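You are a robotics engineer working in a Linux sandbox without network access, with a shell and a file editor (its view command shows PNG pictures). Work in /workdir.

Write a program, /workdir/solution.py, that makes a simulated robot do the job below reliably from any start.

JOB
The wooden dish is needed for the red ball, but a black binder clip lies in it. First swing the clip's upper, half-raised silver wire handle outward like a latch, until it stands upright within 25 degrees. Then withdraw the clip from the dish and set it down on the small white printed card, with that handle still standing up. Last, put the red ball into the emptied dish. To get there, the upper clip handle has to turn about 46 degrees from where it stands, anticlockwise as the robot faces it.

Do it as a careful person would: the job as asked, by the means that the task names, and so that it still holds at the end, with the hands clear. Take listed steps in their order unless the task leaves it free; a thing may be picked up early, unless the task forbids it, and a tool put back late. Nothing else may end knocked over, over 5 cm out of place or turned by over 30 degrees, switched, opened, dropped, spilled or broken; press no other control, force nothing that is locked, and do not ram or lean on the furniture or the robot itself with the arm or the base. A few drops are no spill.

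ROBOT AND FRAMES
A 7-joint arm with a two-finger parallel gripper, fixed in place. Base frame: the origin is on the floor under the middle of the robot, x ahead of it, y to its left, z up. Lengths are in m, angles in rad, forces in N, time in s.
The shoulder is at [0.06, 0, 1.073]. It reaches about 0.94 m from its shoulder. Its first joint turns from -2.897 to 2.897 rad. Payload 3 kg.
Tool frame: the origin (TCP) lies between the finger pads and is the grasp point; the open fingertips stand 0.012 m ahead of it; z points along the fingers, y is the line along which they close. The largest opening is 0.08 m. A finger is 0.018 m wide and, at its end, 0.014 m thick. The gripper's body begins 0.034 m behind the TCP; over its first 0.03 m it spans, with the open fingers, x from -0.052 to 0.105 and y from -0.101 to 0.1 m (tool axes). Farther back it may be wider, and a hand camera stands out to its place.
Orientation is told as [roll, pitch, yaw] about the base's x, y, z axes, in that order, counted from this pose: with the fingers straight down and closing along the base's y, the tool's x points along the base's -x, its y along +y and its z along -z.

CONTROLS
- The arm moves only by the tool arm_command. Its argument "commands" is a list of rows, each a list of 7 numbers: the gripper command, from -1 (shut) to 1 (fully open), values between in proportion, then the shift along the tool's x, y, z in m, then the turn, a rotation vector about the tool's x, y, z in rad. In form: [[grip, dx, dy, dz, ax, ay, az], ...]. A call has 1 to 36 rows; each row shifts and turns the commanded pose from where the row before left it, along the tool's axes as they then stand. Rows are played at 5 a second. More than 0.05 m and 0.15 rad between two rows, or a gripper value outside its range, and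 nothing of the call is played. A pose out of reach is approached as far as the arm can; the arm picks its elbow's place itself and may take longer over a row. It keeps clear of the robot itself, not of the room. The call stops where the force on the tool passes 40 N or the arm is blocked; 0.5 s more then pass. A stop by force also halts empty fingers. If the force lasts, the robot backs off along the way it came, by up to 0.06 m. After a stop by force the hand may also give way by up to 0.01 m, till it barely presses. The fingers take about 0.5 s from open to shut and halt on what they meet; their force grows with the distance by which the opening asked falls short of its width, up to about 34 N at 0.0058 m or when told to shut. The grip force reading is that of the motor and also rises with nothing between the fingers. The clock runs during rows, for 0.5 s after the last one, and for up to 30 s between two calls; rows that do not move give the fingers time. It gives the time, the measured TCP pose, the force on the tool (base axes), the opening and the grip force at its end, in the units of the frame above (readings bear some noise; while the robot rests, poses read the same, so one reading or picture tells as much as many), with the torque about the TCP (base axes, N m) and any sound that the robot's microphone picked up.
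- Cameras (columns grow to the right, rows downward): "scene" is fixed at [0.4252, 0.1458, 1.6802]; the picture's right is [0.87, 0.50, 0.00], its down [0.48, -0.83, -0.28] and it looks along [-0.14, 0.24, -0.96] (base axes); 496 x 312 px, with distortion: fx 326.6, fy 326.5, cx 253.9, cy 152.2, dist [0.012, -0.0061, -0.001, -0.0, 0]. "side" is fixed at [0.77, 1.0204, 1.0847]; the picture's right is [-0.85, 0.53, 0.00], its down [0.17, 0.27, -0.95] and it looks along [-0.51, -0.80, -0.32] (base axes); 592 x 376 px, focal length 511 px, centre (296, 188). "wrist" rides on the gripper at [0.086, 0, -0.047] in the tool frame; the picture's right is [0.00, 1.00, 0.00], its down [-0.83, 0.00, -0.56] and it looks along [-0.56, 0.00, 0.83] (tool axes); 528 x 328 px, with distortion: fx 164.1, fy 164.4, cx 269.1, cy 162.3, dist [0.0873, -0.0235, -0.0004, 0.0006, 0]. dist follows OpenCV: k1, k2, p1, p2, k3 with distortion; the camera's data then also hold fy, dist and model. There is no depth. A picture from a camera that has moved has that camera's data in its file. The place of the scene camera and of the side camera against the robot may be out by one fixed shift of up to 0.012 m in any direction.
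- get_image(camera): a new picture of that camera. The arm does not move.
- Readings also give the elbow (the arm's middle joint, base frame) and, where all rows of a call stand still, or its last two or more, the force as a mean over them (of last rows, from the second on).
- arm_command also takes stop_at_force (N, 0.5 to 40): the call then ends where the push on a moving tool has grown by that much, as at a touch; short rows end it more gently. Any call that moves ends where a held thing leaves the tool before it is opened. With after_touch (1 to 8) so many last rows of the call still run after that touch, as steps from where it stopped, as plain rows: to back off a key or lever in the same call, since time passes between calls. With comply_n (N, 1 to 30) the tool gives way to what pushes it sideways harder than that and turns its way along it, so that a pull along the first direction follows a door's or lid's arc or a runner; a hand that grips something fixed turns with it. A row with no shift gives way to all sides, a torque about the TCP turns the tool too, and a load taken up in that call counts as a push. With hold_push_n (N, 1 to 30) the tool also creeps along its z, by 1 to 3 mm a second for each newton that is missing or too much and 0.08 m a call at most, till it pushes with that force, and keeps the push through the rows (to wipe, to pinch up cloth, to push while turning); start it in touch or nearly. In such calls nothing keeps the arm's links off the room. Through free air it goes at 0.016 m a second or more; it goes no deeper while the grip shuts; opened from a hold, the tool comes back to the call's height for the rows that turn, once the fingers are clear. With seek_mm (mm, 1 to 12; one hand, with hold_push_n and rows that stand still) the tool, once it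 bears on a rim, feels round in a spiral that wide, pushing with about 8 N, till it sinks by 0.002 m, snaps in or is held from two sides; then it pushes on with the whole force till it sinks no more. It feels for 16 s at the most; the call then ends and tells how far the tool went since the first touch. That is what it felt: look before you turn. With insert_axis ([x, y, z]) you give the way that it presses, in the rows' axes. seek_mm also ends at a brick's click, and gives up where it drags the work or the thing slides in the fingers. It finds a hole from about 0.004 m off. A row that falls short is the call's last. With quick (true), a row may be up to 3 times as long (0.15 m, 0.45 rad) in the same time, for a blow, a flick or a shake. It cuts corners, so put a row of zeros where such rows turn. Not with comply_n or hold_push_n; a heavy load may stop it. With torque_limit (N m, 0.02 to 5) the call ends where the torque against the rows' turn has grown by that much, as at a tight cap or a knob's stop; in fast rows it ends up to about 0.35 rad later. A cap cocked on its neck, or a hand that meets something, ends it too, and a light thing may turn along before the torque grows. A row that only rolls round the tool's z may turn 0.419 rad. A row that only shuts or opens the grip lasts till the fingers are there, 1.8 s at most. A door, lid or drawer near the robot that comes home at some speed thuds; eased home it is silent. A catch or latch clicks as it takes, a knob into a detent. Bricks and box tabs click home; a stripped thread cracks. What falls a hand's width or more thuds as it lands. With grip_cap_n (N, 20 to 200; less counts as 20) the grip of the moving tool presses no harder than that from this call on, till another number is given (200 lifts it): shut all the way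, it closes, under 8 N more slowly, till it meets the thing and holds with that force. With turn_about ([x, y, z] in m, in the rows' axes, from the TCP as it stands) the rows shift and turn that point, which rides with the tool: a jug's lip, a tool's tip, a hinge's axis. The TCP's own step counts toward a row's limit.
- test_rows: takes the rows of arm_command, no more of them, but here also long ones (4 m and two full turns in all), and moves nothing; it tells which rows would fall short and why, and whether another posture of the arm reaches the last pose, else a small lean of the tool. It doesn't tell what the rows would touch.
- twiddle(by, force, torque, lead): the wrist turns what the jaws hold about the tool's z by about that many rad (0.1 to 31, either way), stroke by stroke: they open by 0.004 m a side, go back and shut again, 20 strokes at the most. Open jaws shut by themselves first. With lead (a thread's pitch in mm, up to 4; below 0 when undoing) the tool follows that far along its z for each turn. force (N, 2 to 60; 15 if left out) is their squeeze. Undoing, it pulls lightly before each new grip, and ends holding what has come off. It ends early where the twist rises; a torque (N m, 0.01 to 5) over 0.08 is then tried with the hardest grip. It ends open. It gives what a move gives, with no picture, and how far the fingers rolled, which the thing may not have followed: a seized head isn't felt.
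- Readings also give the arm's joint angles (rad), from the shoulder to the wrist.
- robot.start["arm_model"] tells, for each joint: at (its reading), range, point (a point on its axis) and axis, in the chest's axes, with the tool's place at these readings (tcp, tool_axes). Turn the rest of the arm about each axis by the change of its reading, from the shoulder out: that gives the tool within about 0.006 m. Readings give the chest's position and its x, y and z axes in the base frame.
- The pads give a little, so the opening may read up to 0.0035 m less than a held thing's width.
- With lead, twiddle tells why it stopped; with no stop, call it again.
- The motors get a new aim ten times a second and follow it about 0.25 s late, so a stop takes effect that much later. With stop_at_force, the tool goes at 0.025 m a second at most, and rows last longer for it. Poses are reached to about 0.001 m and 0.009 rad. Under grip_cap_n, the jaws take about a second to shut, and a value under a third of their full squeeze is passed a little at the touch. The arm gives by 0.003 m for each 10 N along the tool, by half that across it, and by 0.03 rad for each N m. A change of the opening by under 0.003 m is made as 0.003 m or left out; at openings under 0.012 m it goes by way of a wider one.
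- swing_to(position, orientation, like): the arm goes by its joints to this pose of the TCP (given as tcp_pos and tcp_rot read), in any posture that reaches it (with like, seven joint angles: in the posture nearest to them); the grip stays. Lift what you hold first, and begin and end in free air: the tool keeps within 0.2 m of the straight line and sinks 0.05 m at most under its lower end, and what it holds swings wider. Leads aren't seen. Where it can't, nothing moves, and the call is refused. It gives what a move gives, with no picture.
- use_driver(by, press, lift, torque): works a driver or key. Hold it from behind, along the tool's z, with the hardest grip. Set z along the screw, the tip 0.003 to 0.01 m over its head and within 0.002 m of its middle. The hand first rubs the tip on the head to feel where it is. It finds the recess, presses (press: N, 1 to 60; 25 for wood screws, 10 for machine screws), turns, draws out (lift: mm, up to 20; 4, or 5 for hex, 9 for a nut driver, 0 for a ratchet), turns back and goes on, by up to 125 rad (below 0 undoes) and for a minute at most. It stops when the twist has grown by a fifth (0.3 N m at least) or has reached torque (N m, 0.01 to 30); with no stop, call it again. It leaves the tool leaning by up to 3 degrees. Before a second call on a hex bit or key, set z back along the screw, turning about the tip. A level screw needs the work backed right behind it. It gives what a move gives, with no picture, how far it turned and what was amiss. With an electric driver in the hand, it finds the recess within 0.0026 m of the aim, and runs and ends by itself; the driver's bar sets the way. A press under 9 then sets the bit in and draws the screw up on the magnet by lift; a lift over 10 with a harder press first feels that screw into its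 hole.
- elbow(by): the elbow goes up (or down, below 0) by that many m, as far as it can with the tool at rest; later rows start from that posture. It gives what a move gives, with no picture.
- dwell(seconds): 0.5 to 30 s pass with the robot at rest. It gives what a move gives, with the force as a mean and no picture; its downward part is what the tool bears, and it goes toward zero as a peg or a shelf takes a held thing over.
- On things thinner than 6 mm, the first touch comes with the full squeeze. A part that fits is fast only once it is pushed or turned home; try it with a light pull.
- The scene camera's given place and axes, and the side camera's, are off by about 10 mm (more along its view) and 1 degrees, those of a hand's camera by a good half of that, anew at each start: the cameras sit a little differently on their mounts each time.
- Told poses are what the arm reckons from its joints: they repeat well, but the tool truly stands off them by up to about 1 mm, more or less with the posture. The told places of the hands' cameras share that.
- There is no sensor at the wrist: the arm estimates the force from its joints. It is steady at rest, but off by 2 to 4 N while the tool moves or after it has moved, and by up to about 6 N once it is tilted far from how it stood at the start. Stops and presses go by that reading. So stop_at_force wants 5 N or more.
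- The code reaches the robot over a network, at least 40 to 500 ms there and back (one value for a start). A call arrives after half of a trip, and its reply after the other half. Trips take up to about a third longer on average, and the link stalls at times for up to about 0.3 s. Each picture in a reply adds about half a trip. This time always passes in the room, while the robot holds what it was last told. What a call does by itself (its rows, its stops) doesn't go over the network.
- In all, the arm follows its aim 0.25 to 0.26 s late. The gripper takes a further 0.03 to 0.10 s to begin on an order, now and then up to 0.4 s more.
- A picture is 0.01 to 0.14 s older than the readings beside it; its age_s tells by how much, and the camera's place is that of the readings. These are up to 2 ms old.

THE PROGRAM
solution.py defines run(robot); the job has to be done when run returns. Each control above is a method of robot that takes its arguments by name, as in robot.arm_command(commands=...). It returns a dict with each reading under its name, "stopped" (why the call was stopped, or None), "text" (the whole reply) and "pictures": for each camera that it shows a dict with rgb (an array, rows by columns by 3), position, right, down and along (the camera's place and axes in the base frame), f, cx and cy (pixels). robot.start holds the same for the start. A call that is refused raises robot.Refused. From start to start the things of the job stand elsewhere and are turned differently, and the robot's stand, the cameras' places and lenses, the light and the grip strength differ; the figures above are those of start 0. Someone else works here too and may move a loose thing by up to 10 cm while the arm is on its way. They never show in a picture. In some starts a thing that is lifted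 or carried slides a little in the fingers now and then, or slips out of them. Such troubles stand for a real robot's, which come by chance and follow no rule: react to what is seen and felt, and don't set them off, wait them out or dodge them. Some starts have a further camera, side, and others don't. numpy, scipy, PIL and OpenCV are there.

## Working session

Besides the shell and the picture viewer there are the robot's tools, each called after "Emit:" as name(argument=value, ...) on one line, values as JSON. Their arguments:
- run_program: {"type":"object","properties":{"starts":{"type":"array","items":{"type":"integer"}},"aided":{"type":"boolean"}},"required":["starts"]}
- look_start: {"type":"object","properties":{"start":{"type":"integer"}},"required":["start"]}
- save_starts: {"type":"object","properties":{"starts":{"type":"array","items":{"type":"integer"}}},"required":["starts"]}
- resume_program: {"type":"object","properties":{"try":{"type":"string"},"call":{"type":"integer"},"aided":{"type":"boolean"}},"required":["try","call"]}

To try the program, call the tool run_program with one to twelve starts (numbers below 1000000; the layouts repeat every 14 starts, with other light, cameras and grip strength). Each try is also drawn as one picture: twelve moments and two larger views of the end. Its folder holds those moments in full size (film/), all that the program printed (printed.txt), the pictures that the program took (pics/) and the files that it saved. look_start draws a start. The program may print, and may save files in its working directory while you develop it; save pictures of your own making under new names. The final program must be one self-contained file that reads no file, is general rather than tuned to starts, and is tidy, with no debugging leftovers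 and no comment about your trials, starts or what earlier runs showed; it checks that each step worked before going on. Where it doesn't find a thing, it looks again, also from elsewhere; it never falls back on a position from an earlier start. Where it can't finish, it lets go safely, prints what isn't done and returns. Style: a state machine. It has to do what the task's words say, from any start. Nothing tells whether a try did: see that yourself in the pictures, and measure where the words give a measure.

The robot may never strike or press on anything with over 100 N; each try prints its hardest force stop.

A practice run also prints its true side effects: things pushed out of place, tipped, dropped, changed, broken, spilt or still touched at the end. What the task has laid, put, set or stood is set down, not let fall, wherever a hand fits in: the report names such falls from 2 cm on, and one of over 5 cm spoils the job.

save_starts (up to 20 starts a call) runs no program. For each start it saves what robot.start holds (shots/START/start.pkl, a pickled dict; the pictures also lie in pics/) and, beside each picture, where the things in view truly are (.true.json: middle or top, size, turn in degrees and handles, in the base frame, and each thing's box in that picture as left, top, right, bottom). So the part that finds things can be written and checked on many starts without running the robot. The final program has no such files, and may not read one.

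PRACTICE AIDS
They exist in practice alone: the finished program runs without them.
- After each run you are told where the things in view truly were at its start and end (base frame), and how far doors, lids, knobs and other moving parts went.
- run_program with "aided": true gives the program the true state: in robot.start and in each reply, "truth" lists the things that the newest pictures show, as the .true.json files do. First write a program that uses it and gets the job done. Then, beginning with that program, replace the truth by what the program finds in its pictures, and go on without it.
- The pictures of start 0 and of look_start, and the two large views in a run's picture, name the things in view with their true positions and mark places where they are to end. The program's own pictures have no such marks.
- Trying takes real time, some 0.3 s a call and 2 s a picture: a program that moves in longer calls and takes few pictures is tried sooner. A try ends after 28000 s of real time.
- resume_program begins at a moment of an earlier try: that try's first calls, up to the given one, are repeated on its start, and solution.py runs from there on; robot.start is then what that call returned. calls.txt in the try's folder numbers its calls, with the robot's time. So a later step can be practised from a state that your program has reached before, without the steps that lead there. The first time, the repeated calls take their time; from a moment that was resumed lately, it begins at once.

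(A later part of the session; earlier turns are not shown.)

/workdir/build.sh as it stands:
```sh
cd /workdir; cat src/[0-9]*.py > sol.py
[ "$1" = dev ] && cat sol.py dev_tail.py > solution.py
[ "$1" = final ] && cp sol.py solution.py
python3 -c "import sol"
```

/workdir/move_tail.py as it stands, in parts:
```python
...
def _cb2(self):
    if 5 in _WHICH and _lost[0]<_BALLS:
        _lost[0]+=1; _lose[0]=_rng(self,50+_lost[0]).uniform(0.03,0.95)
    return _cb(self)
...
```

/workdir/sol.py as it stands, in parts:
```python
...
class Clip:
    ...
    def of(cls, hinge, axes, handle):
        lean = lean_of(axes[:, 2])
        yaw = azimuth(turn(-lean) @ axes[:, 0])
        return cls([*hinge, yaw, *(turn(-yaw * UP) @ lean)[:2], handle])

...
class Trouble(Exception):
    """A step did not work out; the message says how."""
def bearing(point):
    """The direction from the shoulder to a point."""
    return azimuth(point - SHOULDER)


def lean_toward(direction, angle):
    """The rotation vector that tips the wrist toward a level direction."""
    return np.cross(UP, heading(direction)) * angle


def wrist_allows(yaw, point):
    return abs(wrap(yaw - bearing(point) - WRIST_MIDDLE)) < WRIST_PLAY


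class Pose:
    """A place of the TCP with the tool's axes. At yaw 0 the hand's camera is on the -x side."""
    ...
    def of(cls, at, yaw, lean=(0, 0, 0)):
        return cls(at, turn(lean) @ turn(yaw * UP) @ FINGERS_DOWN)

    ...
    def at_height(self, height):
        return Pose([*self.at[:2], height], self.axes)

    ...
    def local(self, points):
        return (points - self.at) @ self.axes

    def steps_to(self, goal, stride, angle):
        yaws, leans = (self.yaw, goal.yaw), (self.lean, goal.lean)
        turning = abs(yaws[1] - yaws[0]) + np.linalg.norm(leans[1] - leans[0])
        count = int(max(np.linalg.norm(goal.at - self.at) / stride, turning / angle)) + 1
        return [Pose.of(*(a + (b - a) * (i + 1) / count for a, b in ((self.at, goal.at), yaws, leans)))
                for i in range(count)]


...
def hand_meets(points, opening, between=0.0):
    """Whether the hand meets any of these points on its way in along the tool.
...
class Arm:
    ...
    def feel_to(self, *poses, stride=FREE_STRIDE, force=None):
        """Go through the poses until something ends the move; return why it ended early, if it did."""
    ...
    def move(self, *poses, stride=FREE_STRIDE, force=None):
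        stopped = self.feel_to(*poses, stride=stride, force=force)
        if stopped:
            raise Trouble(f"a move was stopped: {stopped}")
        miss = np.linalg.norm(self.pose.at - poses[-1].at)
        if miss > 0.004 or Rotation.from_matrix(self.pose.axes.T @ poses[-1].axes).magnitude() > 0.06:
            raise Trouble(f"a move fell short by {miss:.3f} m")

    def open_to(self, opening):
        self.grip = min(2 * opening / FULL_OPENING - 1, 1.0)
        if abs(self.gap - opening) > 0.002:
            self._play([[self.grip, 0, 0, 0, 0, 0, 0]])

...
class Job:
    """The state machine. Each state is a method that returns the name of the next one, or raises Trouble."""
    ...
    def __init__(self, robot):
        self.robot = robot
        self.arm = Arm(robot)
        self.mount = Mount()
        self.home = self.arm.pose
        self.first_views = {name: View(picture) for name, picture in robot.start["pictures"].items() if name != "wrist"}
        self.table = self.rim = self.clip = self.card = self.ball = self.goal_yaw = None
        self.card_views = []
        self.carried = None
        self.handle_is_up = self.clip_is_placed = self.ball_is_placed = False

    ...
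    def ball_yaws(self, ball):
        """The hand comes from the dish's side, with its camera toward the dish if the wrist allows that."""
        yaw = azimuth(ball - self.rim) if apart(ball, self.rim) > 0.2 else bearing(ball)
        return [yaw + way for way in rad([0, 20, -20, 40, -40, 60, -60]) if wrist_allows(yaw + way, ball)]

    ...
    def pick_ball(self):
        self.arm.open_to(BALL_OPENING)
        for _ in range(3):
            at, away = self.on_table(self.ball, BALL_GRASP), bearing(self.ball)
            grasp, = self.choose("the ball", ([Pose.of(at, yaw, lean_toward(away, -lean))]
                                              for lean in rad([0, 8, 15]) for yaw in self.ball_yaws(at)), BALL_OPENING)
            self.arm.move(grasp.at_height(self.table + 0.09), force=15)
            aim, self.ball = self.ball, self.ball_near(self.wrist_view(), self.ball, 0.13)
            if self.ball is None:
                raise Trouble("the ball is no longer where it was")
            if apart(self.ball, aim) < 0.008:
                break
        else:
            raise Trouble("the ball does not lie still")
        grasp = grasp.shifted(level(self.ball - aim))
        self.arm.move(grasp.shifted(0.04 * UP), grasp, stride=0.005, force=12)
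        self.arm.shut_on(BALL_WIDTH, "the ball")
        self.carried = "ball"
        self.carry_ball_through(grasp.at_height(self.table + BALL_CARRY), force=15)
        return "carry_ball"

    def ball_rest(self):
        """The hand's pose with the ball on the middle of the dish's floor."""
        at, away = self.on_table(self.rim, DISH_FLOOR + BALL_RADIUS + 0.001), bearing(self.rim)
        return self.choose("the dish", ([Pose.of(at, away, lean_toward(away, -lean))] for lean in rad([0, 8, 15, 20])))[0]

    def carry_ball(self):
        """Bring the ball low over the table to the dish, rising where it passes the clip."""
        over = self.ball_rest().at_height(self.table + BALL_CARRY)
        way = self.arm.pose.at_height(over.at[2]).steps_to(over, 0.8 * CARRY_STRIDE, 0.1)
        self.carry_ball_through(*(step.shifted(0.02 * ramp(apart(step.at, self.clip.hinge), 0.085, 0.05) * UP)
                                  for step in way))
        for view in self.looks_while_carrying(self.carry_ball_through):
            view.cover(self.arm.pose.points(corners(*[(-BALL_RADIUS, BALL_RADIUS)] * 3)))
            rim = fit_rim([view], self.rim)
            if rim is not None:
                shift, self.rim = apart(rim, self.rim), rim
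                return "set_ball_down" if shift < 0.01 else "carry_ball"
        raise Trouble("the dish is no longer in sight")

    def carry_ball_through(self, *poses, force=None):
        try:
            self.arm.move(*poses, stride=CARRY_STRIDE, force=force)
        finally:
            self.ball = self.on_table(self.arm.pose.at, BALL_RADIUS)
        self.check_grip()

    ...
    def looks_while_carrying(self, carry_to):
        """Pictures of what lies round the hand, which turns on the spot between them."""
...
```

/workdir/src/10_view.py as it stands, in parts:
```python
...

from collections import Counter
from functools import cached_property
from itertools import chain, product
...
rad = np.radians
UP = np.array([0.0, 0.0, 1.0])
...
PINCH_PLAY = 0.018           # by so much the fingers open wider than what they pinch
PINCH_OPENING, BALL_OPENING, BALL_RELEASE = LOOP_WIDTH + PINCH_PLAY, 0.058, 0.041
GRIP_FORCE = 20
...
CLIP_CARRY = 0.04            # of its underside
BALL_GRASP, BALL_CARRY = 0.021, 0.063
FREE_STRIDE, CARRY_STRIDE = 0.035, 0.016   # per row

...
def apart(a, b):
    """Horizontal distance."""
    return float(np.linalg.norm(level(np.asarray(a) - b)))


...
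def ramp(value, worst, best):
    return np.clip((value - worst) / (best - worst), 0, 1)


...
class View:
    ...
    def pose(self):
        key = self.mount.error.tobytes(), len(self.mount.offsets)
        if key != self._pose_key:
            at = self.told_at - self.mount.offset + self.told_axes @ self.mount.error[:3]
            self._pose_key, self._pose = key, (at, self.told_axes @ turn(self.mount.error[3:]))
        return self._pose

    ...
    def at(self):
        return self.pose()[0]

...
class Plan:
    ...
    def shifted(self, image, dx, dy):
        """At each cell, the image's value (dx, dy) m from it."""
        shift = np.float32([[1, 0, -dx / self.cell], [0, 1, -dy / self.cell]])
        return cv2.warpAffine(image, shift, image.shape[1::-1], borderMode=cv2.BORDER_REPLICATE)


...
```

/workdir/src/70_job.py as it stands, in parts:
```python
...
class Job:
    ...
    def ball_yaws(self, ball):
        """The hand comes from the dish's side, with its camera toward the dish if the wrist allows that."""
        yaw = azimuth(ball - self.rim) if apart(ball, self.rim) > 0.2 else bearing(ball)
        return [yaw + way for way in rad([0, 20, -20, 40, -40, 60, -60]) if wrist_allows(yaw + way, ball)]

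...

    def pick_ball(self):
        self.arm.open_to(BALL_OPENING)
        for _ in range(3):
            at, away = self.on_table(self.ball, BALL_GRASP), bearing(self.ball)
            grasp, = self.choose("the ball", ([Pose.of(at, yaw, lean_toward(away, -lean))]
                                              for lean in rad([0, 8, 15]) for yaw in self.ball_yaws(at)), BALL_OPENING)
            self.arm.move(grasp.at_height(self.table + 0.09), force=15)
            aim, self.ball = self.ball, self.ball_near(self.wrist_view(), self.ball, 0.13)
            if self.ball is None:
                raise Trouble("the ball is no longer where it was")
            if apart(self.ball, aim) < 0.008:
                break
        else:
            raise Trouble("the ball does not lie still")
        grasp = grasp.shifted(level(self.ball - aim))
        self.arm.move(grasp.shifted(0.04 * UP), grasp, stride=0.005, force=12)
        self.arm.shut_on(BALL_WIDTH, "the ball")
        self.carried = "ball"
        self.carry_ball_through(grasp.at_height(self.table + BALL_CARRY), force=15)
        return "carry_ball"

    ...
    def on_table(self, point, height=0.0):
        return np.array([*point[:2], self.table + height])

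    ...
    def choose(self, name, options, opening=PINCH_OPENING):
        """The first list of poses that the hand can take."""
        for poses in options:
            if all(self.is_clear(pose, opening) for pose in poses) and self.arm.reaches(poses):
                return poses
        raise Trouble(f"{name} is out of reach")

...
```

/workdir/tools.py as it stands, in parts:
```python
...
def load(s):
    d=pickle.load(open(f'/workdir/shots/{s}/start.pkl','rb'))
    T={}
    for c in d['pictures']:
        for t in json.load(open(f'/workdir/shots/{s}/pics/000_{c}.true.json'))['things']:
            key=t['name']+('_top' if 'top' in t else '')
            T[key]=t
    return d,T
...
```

```bash
cd /workdir && python3 - <<'E'
p='src/10_view.py'; s=open(p).read()
s=s.replace("from collections import Counter\n","from collections import Counter, deque\n")
s=s.replace("LOOP_WIDTH + PINCH_PLAY, 0.058, 0.041","LOOP_WIDTH + PINCH_PLAY, 0.05, 0.041")
s=s.replace("BALL_GRASP, BALL_CARRY = 0.021, 0.063\n","BALL_GRASP, BALL_OVER_DISH, BALL_CARRY = 0.021, 0.063, 0.107\n")
open(p,'w').write(s)
p='src/70_job.py'; s=open(p).read()
s=s.replace('''        self.card_views = []
''','''        self.card_views = []
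        self.ball_ways = deque(rad([0, 55, -55, 25, -25]))
''')
s=s.replace("for way in rad([0, 20, -20, 40, -40, 60, -60]) if wrist_allows(yaw + way, ball)]","for way in self.ball_ways if wrist_allows(yaw + way, ball)]")
s=s.replace('''        self.arm.move(grasp.shifted(0.04 * UP), grasp, stride=0.005, force=12)
''','''        if self.arm.feel_to(grasp.shifted(0.04 * UP), grasp, stride=0.005, force=9):
            self.ball_ways.rotate(-1)
            raise Trouble("the hand met something beside the ball")
''')
old=s[s.index('        """Bring the ball low over'):s.index('        for view in self.looks_while_carrying(self.carry_ball_through)')]
new='''        """Bring the ball over the things on the table to the dish, coming down as it gets there."""
        over, rise = self.ball_rest().at_height(self.table + BALL_OVER_DISH), (BALL_CARRY - BALL_OVER_DISH) * UP
        way = self.arm.pose.at_height(over.at[2]).steps_to(over, 0.8 * CARRY_STRIDE, 0.1)
        self.carry_ball_through(*(step.shifted(ramp(apart(step.at, self.rim), 0.04, 0.09) * rise) for step in way))
'''
s=s.replace(old,new)
open(p,'w').write(s)
E
sh build.sh; (cat sol.py dev_tail.py move_tail.py; echo "_SEED=7; _WHICH={5}; _BALLS=4; Job.MOST_VISITS=20; Job.MOST_TROUBLES=7") > solution.py; sed -i 's/uniform(0.03,0.95)/uniform(0.03,0.45) if _lost[0]<3 else _rng(self,9).uniform(0.3,0.9)/' solution.py; python3 -c "import solution"
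cat > bl.py <<'E'
import sys,re,ast
for run in sys.argv[1:]:
    print('==',run)
    on=False; last=None; mv=''
    for l in open(f'runs/{run}/log.txt'):
        l=l.rstrip()
        if l.startswith('STATE find_ball'): on=True
        if not on: continue
        if l.startswith('DROP'): print(l)
        elif l.startswith('  picture'):
            items=ast.literal_eval(l[l.index('['):])
            p=[(i[0][:4],i[1]) for i in items if i[0] in('red ball','duct tap')]
            if p!=last: print('  pic',l.split()[1],p)
            last=p
        elif 'STOP' in l: print(re.sub(r' q4,7.*STOP',' STOP',l)[:130])
E
```

```text
(no output)
```

Emit:
run_program(starts=[1,11,12,13], aided=true)

```text
start 1: the program ran to its end; ended at 324 s after 173 calls; force stops 0; side effects: none; picture: runs/017_start1/film.png
truly, at the start (base frame, m): upper clip handle middle [0.497, 0.662, 0.771], turned to 44.3 degrees (shut 0.0, open 145.0); binder clip middle [0.481, 0.679, 0.76], turned -135.0 degrees; white card middle [0.541, 0.555, 0.75], turned -52.0 degrees; red ball middle [0.687, 0.24, 0.773], turned -135.0 degrees; wooden dish top [0.495, 0.665, 0.754], turned -135.0 degrees; cardboard chute middle [0.459, 0.381, 0.792], turned -135.0 degrees; computer mouse middle [0.379, 0.223, 0.766], turned -143.0 degrees; left mouse button middle [0.404, 0.212, 0.774], slid to -0.0 (shut 0.0, open 0.001); right mouse button middle [0.383, 0.196, 0.774], slid to -0.0 (shut 0.0, open 0.001); binder clip jaw middle [0.481, 0.679, 0.761], turned to -0.0 degrees (shut 0.0, open 28.0); wooden dish middle [0.495, 0.665, 0.765], turned -135.0 degrees; lower clip handle middle [0.502, 0.657, 0.755], turned to 0.0 degrees (shut 0.0, open 176.0); duct tape roll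 middle [0.557, 0.3, 0.777], turned -135.0 degrees
truly, at the end (base frame, m): upper clip handle middle [0.545, 0.561, 0.772], turned to 86.6 degrees (shut 0.0, open 145.0); binder clip middle [0.536, 0.554, 0.757], turned -51.0 degrees; white card middle [0.541, 0.555, 0.75], turned -52.0 degrees; red ball middle [0.496, 0.667, 0.77], turned -121.0 degrees; wooden dish top [0.495, 0.665, 0.754], turned -135.0 degrees; binder clip jaw middle [0.537, 0.554, 0.758], turned to -0.0 degrees (shut 0.0, open 28.0); lower clip handle middle [0.56, 0.574, 0.751], turned to 0.0 degrees (shut 0.0, open 176.0); cardboard chute middle [0.459, 0.381, 0.792], turned -135.0 degrees; wooden dish middle [0.495, 0.665, 0.765], turned -135.0 degrees; lamp shade middle [0.757, 0.721, 1.127], turned to -0.0 degrees (shut 0.0, open -35.0); duct tape roll middle [0.554, 0.299, 0.777], turned -135.0 degrees; cardboard sheet middle [0.605, 0.346, 0.751], turned -137.0 degrees; white power cable middle [0.77, 0.544, 0.753]; three-pin coupler middle [0.795, 0.422, 0.751], turned -95.0 degrees; three-pin plug middle [0.794, 0.41, 0.751], turned -5.0 degrees; white power plug middle [0.812, 0.41, 0.763], turned -170.0 degrees
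truly, parts that move: upper clip handle turns from 0 (shut) to 145 (open) degrees: 44.3 at the start, 42.9 to 86.8 on the way, 86.6 at the end; left mouse button slides from 0 (shut) to 1 (open) mm: -0 at the start, -0 to -0 on the way, -0 at the end; right mouse button slides from 0 (shut) to 1 (open) mm: -0 at the start, -0 to -0 on the way, -0 at the end; binder clip jaw turns from 0 (shut) to 28 (open) degrees: -0 at the start, -0 to -0 on the way, -0 at the end; lower clip handle turns from 0 (shut) to 176 (open) degrees: 0 at the start, 0 to 0.1 on the way, 0 at the end; lamp shade turns from 0 (shut) to -35 (open) degrees: -0 at the start, -0 to -0 on the way, -0 at the end; monitor screen turns from 0 (shut) to 16 (open) degrees: -0 at the start, -0 to -0 on the way, -0 at the end
LOSE BALL at row 4 of 36
carry_ball: the ball has slipped out of the fingers
LOSE BALL at row 1 of 36
carry_ball: the ball has slipped out of the fingers
LOSE BALL at row 16 of 34
carry_ball: the ball has slipped out of the fingers
pick_ball: the hand met something beside the ball
LOSE BALL at row 8 of 18
carry_ball: the ball has slipped out of the fingers
Done.

start 11: the program ran to its end; ended at 292 s after 153 calls; force stops 0; side effects: red ball was let fall 4 cm into its place; picture: runs/017_start11/film.png
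truly, at the start (base frame, m): upper clip handle middle [0.427, 0.662, 0.771], turned to 44.3 degrees (shut 0.0, open 145.0); binder clip middle [0.41, 0.679, 0.76], turned -135.0 degrees; white card middle [0.185, 0.567, 0.75], turned -86.0 degrees; red ball middle [0.616, 0.24, 0.773], turned -135.0 degrees; wooden dish top [0.424, 0.665, 0.754], turned -135.0 degrees; cardboard chute middle [0.388, 0.381, 0.792], turned -135.0 degrees; duct tape roll middle [0.487, 0.3, 0.777], turned -135.0 degrees; left mouse button middle [0.333, 0.212, 0.774], slid to -0.0 (shut 0.0, open 0.001); mouse wheel middle [0.324, 0.202, 0.773], turned to 0.0 degrees (shut 0.0, open 360.0); right mouse button middle [0.312, 0.196, 0.774], slid to -0.0 (shut 0.0, open 0.001); monitor screen middle [0.696, 0.145, 0.95], turned to -0.0 degrees (shut 0.0, open 16.0); computer mouse middle [0.308, 0.223, 0.766], turned -143.0 degrees; monitor power button middle [0.569, 0.053, 0.834], slid to -0.0 (shut 0.0, open 0.002); cardboard sheet middle [0.534, 0.346, 0.751], turned -137.0 degrees; beige computer lid middle [0.56, 0.098, 0.781], turned -157.0 degrees; mouse receiver plug middle [0.513, 0.089, 0.767], turned -67.0 degrees
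truly, at the end (base frame, m): upper clip handle middle [0.191, 0.567, 0.772], turned to 81.8 degrees (shut 0.0, open 145.0); binder clip middle [0.178, 0.565, 0.757], turned -81.0 degrees; white card middle [0.185, 0.567, 0.75], turned -86.0 degrees; red ball middle [0.415, 0.666, 0.77], turned -162.0 degrees; wooden dish top [0.424, 0.665, 0.754], turned -135.0 degrees; binder clip jaw middle [0.179, 0.565, 0.758], turned to -0.0 degrees (shut 0.0, open 28.0); lower clip handle middle [0.209, 0.57, 0.751], turned to 0.0 degrees (shut 0.0, open 176.0); cardboard chute middle [0.388, 0.381, 0.792], turned -135.0 degrees; wooden dish middle [0.424, 0.665, 0.765], turned -135.0 degrees; computer mouse middle [0.308, 0.223, 0.766], turned -143.0 degrees
truly, parts that move: upper clip handle turns from 0 (shut) to 145 (open) degrees: 44.3 at the start, 44.2 to 87.2 on the way, 81.8 at the end; left mouse button slides from 0 (shut) to 1 (open) mm: -0 at the start, -0 to -0 on the way, -0 at the end; mouse wheel turns from 0 (shut) to 360 (open) degrees: 0 at the start, 0 to 0 on the way, 0 at the end; right mouse button slides from 0 (shut) to 1 (open) mm: -0 at the start, -0 to -0 on the way, -0 at the end; monitor screen turns from 0 (shut) to 16 (open) degrees: -0 at the start, -0 to -0 on the way, -0 at the end; monitor power button slides from 0 (shut) to 2 (open) mm: -0 at the start, -0 to -0 on the way, -0 at the end; binder clip jaw turns from 0 (shut) to 28 (open) degrees: -0 at the start, -0 to -0 on the way, -0 at the end; lower clip handle turns from 0 (shut) to 176 (open) degrees: 0 at the start, 0 to 0.1 on the way, 0 at the end
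LOSE BALL at row 3 of 36
carry_ball: the ball has slipped out of the fingers
LOSE BALL at row 10 of 36
carry_ball: the ball has slipped out of the fingers
LOSE BALL at row 17 of 24
carry_ball: the ball has slipped out of the fingers
LOSE BALL at row 6 of 10
carry_ball: the ball has slipped out of the fingers
Done.

start 12: the program ran to its end; ended at 267 s after 143 calls; force stops 0; side effects: red ball was let fall 5 cm into its place; picture: runs/017_start12/film.png
truly, at the start (base frame, m): upper clip handle middle [0.391, 0.627, 0.771], turned to 44.3 degrees (shut 0.0, open 145.0); binder clip middle [0.375, 0.644, 0.76], turned -135.0 degrees; white card middle [0.047, 0.419, 0.75], turned 87.0 degrees; red ball middle [0.581, 0.205, 0.773], turned -135.0 degrees; wooden dish top [0.389, 0.629, 0.754], turned -135.0 degrees
truly, at the end (base frame, m): upper clip handle middle [0.053, 0.419, 0.772], turned to 85.9 degrees (shut 0.0, open 145.0); binder clip middle [0.042, 0.419, 0.757], turned -90.0 degrees; white card middle [0.047, 0.419, 0.75], turned 86.0 degrees; red ball middle [0.386, 0.637, 0.77], turned 12.0 degrees; wooden dish top [0.389, 0.629, 0.754], turned -135.0 degrees; binder clip jaw middle [0.042, 0.419, 0.758], turned to -0.0 degrees (shut 0.0, open 28.0); lower clip handle middle [0.072, 0.419, 0.751], turned to 0.2 degrees (shut 0.0, open 176.0); cardboard chute middle [0.353, 0.345, 0.792], turned -135.0 degrees; computer mouse middle [0.273, 0.188, 0.766], turned -143.0 degrees
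truly, parts that move: upper clip handle turns from 0 (shut) to 145 (open) degrees: 44.3 at the start, 44.3 to 86.5 on the way, 85.9 at the end; lower clip handle turns from 0 (shut) to 176 (open) degrees: 0 at the start, 0 to 0.2 on the way, 0.2 at the end; binder clip jaw turns from 0 (shut) to 28 (open) degrees: -0 at the start, -0 to -0 on the way, -0 at the end; left mouse button slides from 0 (shut) to 1 (open) mm: -0 at the start, -0 to -0 on the way, -0 at the end; right mouse button slides from 0 (shut) to 1 (open) mm: -0 at the start, -0 to -0 on the way, -0 at the end; lamp shade turns from 0 (shut) to -35 (open) degrees: -0 at the start, -0 to -0 on the way, -0 at the end; mouse wheel turns from 0 (shut) to 360 (open) degrees: 0 at the start, 0 to 0 on the way, 0 at the end; monitor screen turns from 0 (shut) to 16 (open) degrees: -0 at the start, -0 to -0 on the way, -0 at the end
LOSE BALL at row 14 of 36
carry_ball: the ball has slipped out of the fingers
LOSE BALL at row 1 of 27
carry_ball: the ball has slipped out of the fingers
LOSE BALL at row 20 of 24
carry_ball: the ball has slipped out of the fingers
Done.

start 13: the program ran to its end; ended at 337 s after 167 calls; force stops 0; side effects: none; picture: runs/017_start13/film.png
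truly, at the start (base frame, m): upper clip handle middle [0.391, 0.698, 0.771], turned to 44.3 degrees (shut 0.0, open 145.0); binder clip middle [0.374, 0.714, 0.76], turned -135.0 degrees; white card middle [0.241, 0.448, 0.75], turned 70.0 degrees; red ball middle [0.581, 0.276, 0.773], turned -135.0 degrees; wooden dish top [0.389, 0.7, 0.754], turned -135.0 degrees; cardboard chute middle [0.353, 0.416, 0.792], turned -135.0 degrees; computer mouse middle [0.272, 0.258, 0.766], turned -143.0 degrees; wooden dish middle [0.389, 0.7, 0.765], turned -135.0 degrees; left mouse button middle [0.297, 0.247, 0.774], slid to -0.0 (shut 0.0, open 0.001); duct tape roll middle [0.451, 0.335, 0.777], turned -135.0 degrees; binder clip jaw middle [0.375, 0.714, 0.761], turned to -0.0 degrees (shut 0.0, open 28.0); lower clip handle middle [0.396, 0.693, 0.755], turned to 0.0 degrees (shut 0.0, open 176.0); mouse wheel middle [0.288, 0.238, 0.773], turned to 0.0 degrees (shut 0.0, open 360.0); right mouse button middle [0.277, 0.231, 0.774], slid to -0.0 (shut 0.0, open 0.001); cardboard sheet middle [0.499, 0.382, 0.751], turned -137.0 degrees
truly, at the end (base frame, m): upper clip handle middle [0.246, 0.446, 0.772], turned to 88.2 degrees (shut 0.0, open 145.0); binder clip middle [0.236, 0.45, 0.757], turned -111.0 degrees; white card middle [0.241, 0.448, 0.75], turned 70.0 degrees; red ball middle [0.39, 0.703, 0.77], turned 36.0 degrees; wooden dish top [0.389, 0.701, 0.754], turned -135.0 degrees; cardboard chute middle [0.353, 0.416, 0.792], turned -135.0 degrees; binder clip jaw middle [0.236, 0.45, 0.758], turned to -0.0 degrees (shut 0.0, open 28.0); lower clip handle middle [0.265, 0.439, 0.751], turned to 0.0 degrees (shut 0.0, open 176.0); computer mouse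 middle [0.272, 0.258, 0.766], turned -143.0 degrees; left mouse button middle [0.297, 0.247, 0.774], slid to -0.0 (shut 0.0, open 0.001); right mouse button middle [0.277, 0.231, 0.774], slid to -0.0 (shut 0.0, open 0.001); duct tape roll middle [0.45, 0.334, 0.777], turned -135.0 degrees; cardboard sheet middle [0.499, 0.382, 0.751], turned -137.0 degrees; wooden dish middle [0.389, 0.701, 0.765], turned -135.0 degrees; brown ball seat middle [0.582, 0.276, 0.755], turned -93.0 degrees
truly, parts that move: upper clip handle turns from 0 (shut) to 145 (open) degrees: 44.3 at the start, 44.2 to 88.2 on the way, 88.2 at the end; left mouse button slides from 0 (shut) to 1 (open) mm: -0 at the start, -0 to -0 on the way, -0 at the end; binder clip jaw turns from 0 (shut) to 28 (open) degrees: -0 at the start, -0 to -0 on the way, -0 at the end; lower clip handle turns from 0 (shut) to 176 (open) degrees: 0 at the start, 0 to 0.1 on the way, 0 at the end; mouse wheel turns from 0 (shut) to 360 (open) degrees: 0 at the start, 0 to 0 on the way, 0 at the end; right mouse button slides from 0 (shut) to 1 (open) mm: -0 at the start, -0 to -0 on the way, -0 at the end; lamp shade turns from 0 (shut) to -35 (open) degrees: -0 at the start, -0 to -0 on the way, -0 at the end; monitor screen turns from 0 (shut) to 16 (open) degrees: -0 at the start, -0 to -0 on the way, -0 at the end
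LOSE BALL at row 10 of 36
carry_ball: the ball has slipped out of the fingers
LOSE BALL at row 1 of 31
carry_ball: the ball has slipped out of the fingers
LOSE BALL at row 13 of 28
carry_ball: the ball has slipped out of the fingers
LOSE BALL at row 5 of 12
set_ball_down: the ball has slipped out of the fingers
Done.
```

```bash
cd /workdir && python3 bl.py 017_start1 017_start11 017_start12 017_start13
```

```text
== 017_start1
  pic 18 [('red ', [0.687, 0.24, 0.773]), ('duct', [0.557, 0.3, 0.777])]
DROP BALL at row 4 of 36
  pic 20 [('red ', [0.662, 0.295, 0.769]), ('duct', [0.557, 0.3, 0.777])]
DROP BALL at row 1 of 36
  pic 23 [('red ', [0.649, 0.324, 0.769]), ('duct', [0.557, 0.3, 0.777])]
DROP BALL at row 16 of 34
  pic 26 [('red ', [0.564, 0.51, 0.769]), ('duct', [0.554, 0.299, 0.777])]
  move 16 {'stop_at_force': 9} Pose([0.5654 0.5094 0.7758] yaw 45 lean [-0.  0.]) gap 0.0501 F [-0.9, -0.7, -0.6] STOP stopped in 
DROP BALL at row 8 of 18
  pic 30 [('red ', [0.526, 0.592, 0.766]), ('duct', [0.554, 0.299, 0.777])]
  pic 32 [('red ', [0.496, 0.666, 0.81]), ('duct', [0.554, 0.299, 0.777])]
  pic 33 [('red ', [0.496, 0.667, 0.77]), ('duct', [0.554, 0.299, 0.777])]
== 017_start11
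  pic 18 [('red ', [0.616, 0.24, 0.773]), ('duct', [0.487, 0.3, 0.777])]
DROP BALL at row 3 of 36
  pic 20 [('red ', [0.59, 0.302, 0.769]), ('duct', [0.487, 0.3, 0.777])]
DROP BALL at row 10 of 36
  pic 23 [('red ', [0.535, 0.422, 0.769]), ('duct', [0.487, 0.3, 0.777])]
DROP BALL at row 17 of 24
  pic 28 [('red ', [0.345, 0.603, 0.766]), ('duct', [0.487, 0.3, 0.777])]
DROP BALL at row 6 of 10
  pic 30 [('red ', [0.415, 0.666, 0.77]), ('duct', [0.487, 0.3, 0.777])]
== 017_start12
  pic 18 [('red ', [0.581, 0.205, 0.773]), ('duct', [0.451, 0.264, 0.777])]
DROP BALL at row 14 of 36
  pic 20 [('red ', [0.504, 0.372, 0.769]), ('duct', [0.451, 0.264, 0.777])]
DROP BALL at row 1 of 27
  pic 25 [('red ', [0.495, 0.391, 0.769]), ('duct', [0.451, 0.264, 0.777])]
DROP BALL at row 20 of 24
  pic 30 [('red ', [0.386, 0.637, 0.77]), ('duct', [0.451, 0.264, 0.777])]
== 017_start13
  pic 18 [('red ', [0.581, 0.276, 0.773]), ('duct', [0.451, 0.335, 0.777])]
DROP BALL at row 10 of 36
  pic 20 [('red ', [0.527, 0.398, 0.769]), ('duct', [0.451, 0.335, 0.777])]
DROP BALL at row 1 of 31
  pic 23 [('red ', [0.518, 0.424, 0.769]), ('duct', [0.45, 0.334, 0.777])]
DROP BALL at row 13 of 28
  pic 27 [('red ', [0.441, 0.583, 0.766]), ('duct', [0.45, 0.334, 0.777])]
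DROP BALL at row 5 of 12
  pic 29 [('red ', [0.398, 0.609, 0.766]), ('duct', [0.45, 0.334, 0.777])]
  pic 30 [('red ', [0.396, 0.611, 0.766]), ('duct', [0.45, 0.334, 0.777])]
  pic 32 [('red ', [0.389, 0.703, 0.808]), ('duct', [0.45, 0.334, 0.777])]
  move 11 {'stop_at_force': 6} Pose([0.3893 0.7014 0.7754] yaw 65 lean [0. 0.]) gap 0.0318 F [-1.3, 1.2, 1.4] STOP stopped in row 
  pic 33 [('red ', [0.39, 0.703, 0.77]), ('duct', [0.45, 0.334, 0.777])]
```

```bash
cd /workdir && python3 - <<'E'
import pickle,numpy as np,cv2
ims=[]
for n in (26,27,28,29):
    p=pickle.load(open(f'runs/017_start1/v{n:02d}.pkl','rb'))[0]
    im=np.asarray(p['rgb'])[20:260,130:410,:3]
    ims.append(cv2.resize(im,None,fx=1.5,fy=1.5,interpolation=cv2.INTER_CUBIC))
cv2.imwrite('pics/z.png',np.vstack([np.hstack(ims[:2]),np.hstack(ims[2:])])[...,::-1])
E
awk '/row 16 of 34/{f=1} f' runs/017_start1/log.txt | grep "move\|STATE\|picture" | cut -c1-150 | sed 's/\(picture [0-9]*\).*/\1/' | head -30
```

```text
  move 34 {} Pose([0.4945 0.6638 0.8138] yaw 57 lean [ 0. -0.]) gap 0.0 F [-0.8, -0.5, -1.0] q4,7 0.84 -0.005  
  move 1 {} Pose([0.4946 0.6639 0.8139] yaw 57 lean [0. 0.]) gap 0.0339 F [-0.8, -0.4, -1.1] q4,7 0.841 -0.005  
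  move 5 {} Pose([0.4947 0.6638 0.8499] yaw 57 lean [0. 0.]) gap 0.0339 F [-0.1, -0.6, -2.3] q4,7 0.864 -0.005  
STATE find_ball t 221.8 table 0.7502
  move 1 {} Pose([0.4947 0.6638 0.8499] yaw 57 lean [0. 0.]) gap 0.0801 F [0.0, -0.9, -2.6] q4,7 0.864 -0.005  
  move 5 {} Pose([0.4338 0.5718 0.9008] yaw 57 lean [0. 0.]) gap 0.0801 F [0.4, 0.5, -1.5] q4,7 1.663 -0.016  
  move 3 {'stop_at_force': 15} Pose([0.4679 0.6214 0.8999] yaw 56 lean [0. 0.]) gap 0.0801 F [-0.1, 0.2, -1.8] q4,7 1.314 -0.005  
  picture 26
STATE pick_ball t 228.0 table 0.7502
  move 1 {} Pose([0.4679 0.6214 0.9001] yaw 56 lean [0. 0.]) gap 0.0501 F [-0.3, 0.2, -1.8] q4,7 1.314 -0.005  
  move 6 {'stop_at_force': 15} Pose([0.5647 0.512  0.8403] yaw 46 lean [-0.  0.]) gap 0.0501 F [-0.5, -0.3, -1.9] q4,7 1.466 -0.037  
  picture 27
  move 16 {'stop_at_force': 9} Pose([0.5654 0.5094 0.7758] yaw 45 lean [-0.  0.]) gap 0.0501 F [-0.9, -0.7, -0.6] q4,7 1.438 -0.033 STOP stopped in ro
  move 9 {} Pose([0.565  0.5096 0.8501] yaw 45 lean [-0.  0.]) gap 0.0501 F [-1.6, -0.1, -1.0] q4,7 1.477 -0.024  
STATE find_ball t 243.9 table 0.7502
  move 1 {} Pose([0.565  0.5096 0.8502] yaw 45 lean [-0.  0.]) gap 0.0801 F [-1.5, 0.1, -0.9] q4,7 1.477 -0.024  
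  move 10 {} Pose([0.5848 0.4014 0.8996] yaw 100 lean [ 0. -0.]) gap 0.0801 F [-0.1, 1.4, -1.6] q4,7 1.772 -1.052  
  move 3 {'stop_at_force': 15} Pose([0.5735 0.4597 0.8998] yaw 100 lean [ 0. -0.]) gap 0.0801 F [-0.4, 0.6, -1.8] q4,7 1.63 -0.958  
  picture 28
STATE pick_ball t 250.9 table 0.7502
  move 1 {} Pose([0.5737 0.4606 0.8996] yaw 100 lean [-0.  0.]) gap 0.0507 F [0.2, -0.9, -0.9] q4,7 1.621 -0.956  
  move 4 {'stop_at_force': 15} Pose([0.5641 0.5095 0.8404] yaw 100 lean [-0.  1.]) gap 0.0507 F [-0.8, -0.7, -1.4] q4,7 1.475 -0.915  
  picture 29
  move 16 {'stop_at_force': 9} Pose([0.5645 0.5105 0.7717] yaw 100 lean [ 0. -0.]) gap 0.0507 F [-2.0, -0.6, 0.2] q4,7 1.443 -0.902  
  move 1 {'grip_cap_n': 20} Pose([0.5646 0.5105 0.7719] yaw 100 lean [ 0. -0.]) gap 0.0316 F [-1.5, -0.3, -0.3] q4,7 1.443 -0.897  
  move 7 {'stop_at_force': 15} Pose([0.5641 0.51   0.8569] yaw 100 lean [ 0. -0.]) gap 0.0316 F [0.0, 0.8, -2.2] q4,7 1.489 -0.899  
STATE carry_ball t 266.7 table 0.7502
  move 18 {} Pose([0.4941 0.664  0.8128] yaw 57 lean [-0.  0.]) gap 0.0 F [0.0, 0.3, -1.6] q4,7 0.826 0.002  
  move 1 {} Pose([0.4942 0.6639 0.8129] yaw 57 lean [-0.  0.]) gap 0.0339 F [-0.1, 0.1, -1.8] q4,7 0.826 0.0  
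  move 5 {} Pose([0.4944 0.6642 0.8501] yaw 57 lean [-0.  0.]) gap 0.0339 F [0.0, 0.0, -1.5] q4,7 0.85 0.002  
```

View /workdir/pics/z.png

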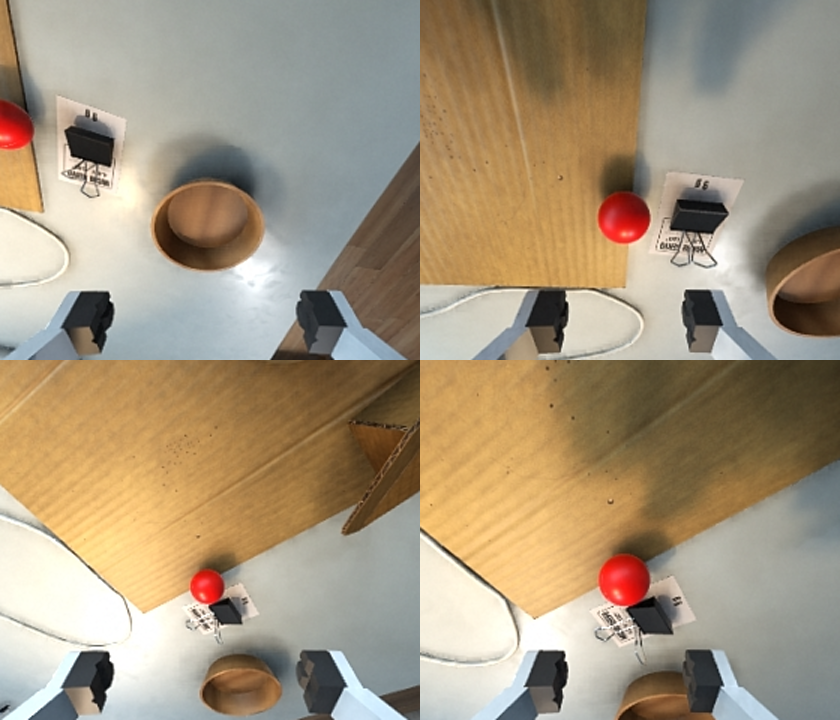

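```bash
cd /workdir && python3 - <<'E'
p='src/70_job.py'; s=open(p).read()
s=s.replace("deque(rad([0, 55, -55, 25, -25]))","deque(rad([0, 55, -55, 25, -25, 90, -90]))")
old=s[s.index('    def pick_ball(self):'):s.index('            self.arm.move(grasp.at_height(self.table + 0.09)')]
new='''    def ball_grasps(self):
        """Poses round the ball that keep the hand off the clip, the plainest first."""
        at = self.on_table(self.ball, BALL_GRASP)
        for lean, yaw in product(rad([0, 8, 15]), self.ball_yaws(at)):
            pose = Pose.of(at, yaw, lean_toward(bearing(at), -lean))
            if not hand_meets(pose.local(self.clip.points), BALL_OPENING):
                yield [pose]

    def pick_ball(self):
        self.arm.open_to(BALL_OPENING)
        for _ in range(3):
            grasp, = self.choose("the ball", self.ball_grasps(), BALL_OPENING)
'''
s=s.replace(old,new)
old=s[s.index('        """Bring the ball over the things'):s.index('        for view in self.looks_while_carrying(self.carry_ball_through)')]
new='''        """Bring the ball over the things on the table to the dish, coming down as it gets there."""
        def raised(step):
            share = max(ramp(apart(step.at, self.rim), 0.065, 0.115),
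                        ramp(apart(step.at, self.clip.hinge), 0.06, 0.03) / 3)
            return step.shifted(share * (BALL_CARRY - BALL_OVER_DISH) * UP)
        over = self.ball_rest().at_height(self.table + BALL_OVER_DISH)
        way = self.arm.pose.at_height(over.at[2]).steps_to(over, 0.8 * CARRY_STRIDE, 0.1)
        self.carry_ball_through(*map(raised, way))
'''
s=s.replace(old,new)
open(p,'w').write(s)
E
sh build.sh; grep -n "side" start0/pics/*.json | head -3; ls shots | head -40; python3 - <<'E'
import pickle,glob
for f in sorted(glob.glob('/workdir/shots/*/start.pkl'),key=lambda f:int(f.split('/')[-2])):
    s=pickle.load(open(f,'rb')); print(f.split('/')[-2],'side' in s['pictures'],end='; ')
E
```

```text
0
1
10
11
12
13
2
3
4
5
6
7
8
9
0 True; 1 True; 2 True; 3 True; 4 True; 5 True; 6 True; 7 True; 8 True; 9 True; 10 True; 11 True; 12 True; 13 True; 
```

```bash
cd /workdir && cat > noside_tail.py <<'E'

_in=Job.__init__
def _in2(self,robot):
    _in(self,robot); self.first_views.pop('side',None)
Job.__init__=_in2
E
(cat sol.py dev_tail.py move_tail.py noside_tail.py; echo "_SEED=3; _WHICH={6}; _BALLS=0") > solution.py; python3 -c "import solution"; ls runs/*/pics/000_side.png | wc -l; ls -d runs/0* | wc -l; ls runs/017_start1/pics | head -5
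```

```text
77
77
000_scene.json
000_scene.png
000_side.json
000_side.png
000_wrist.json
```

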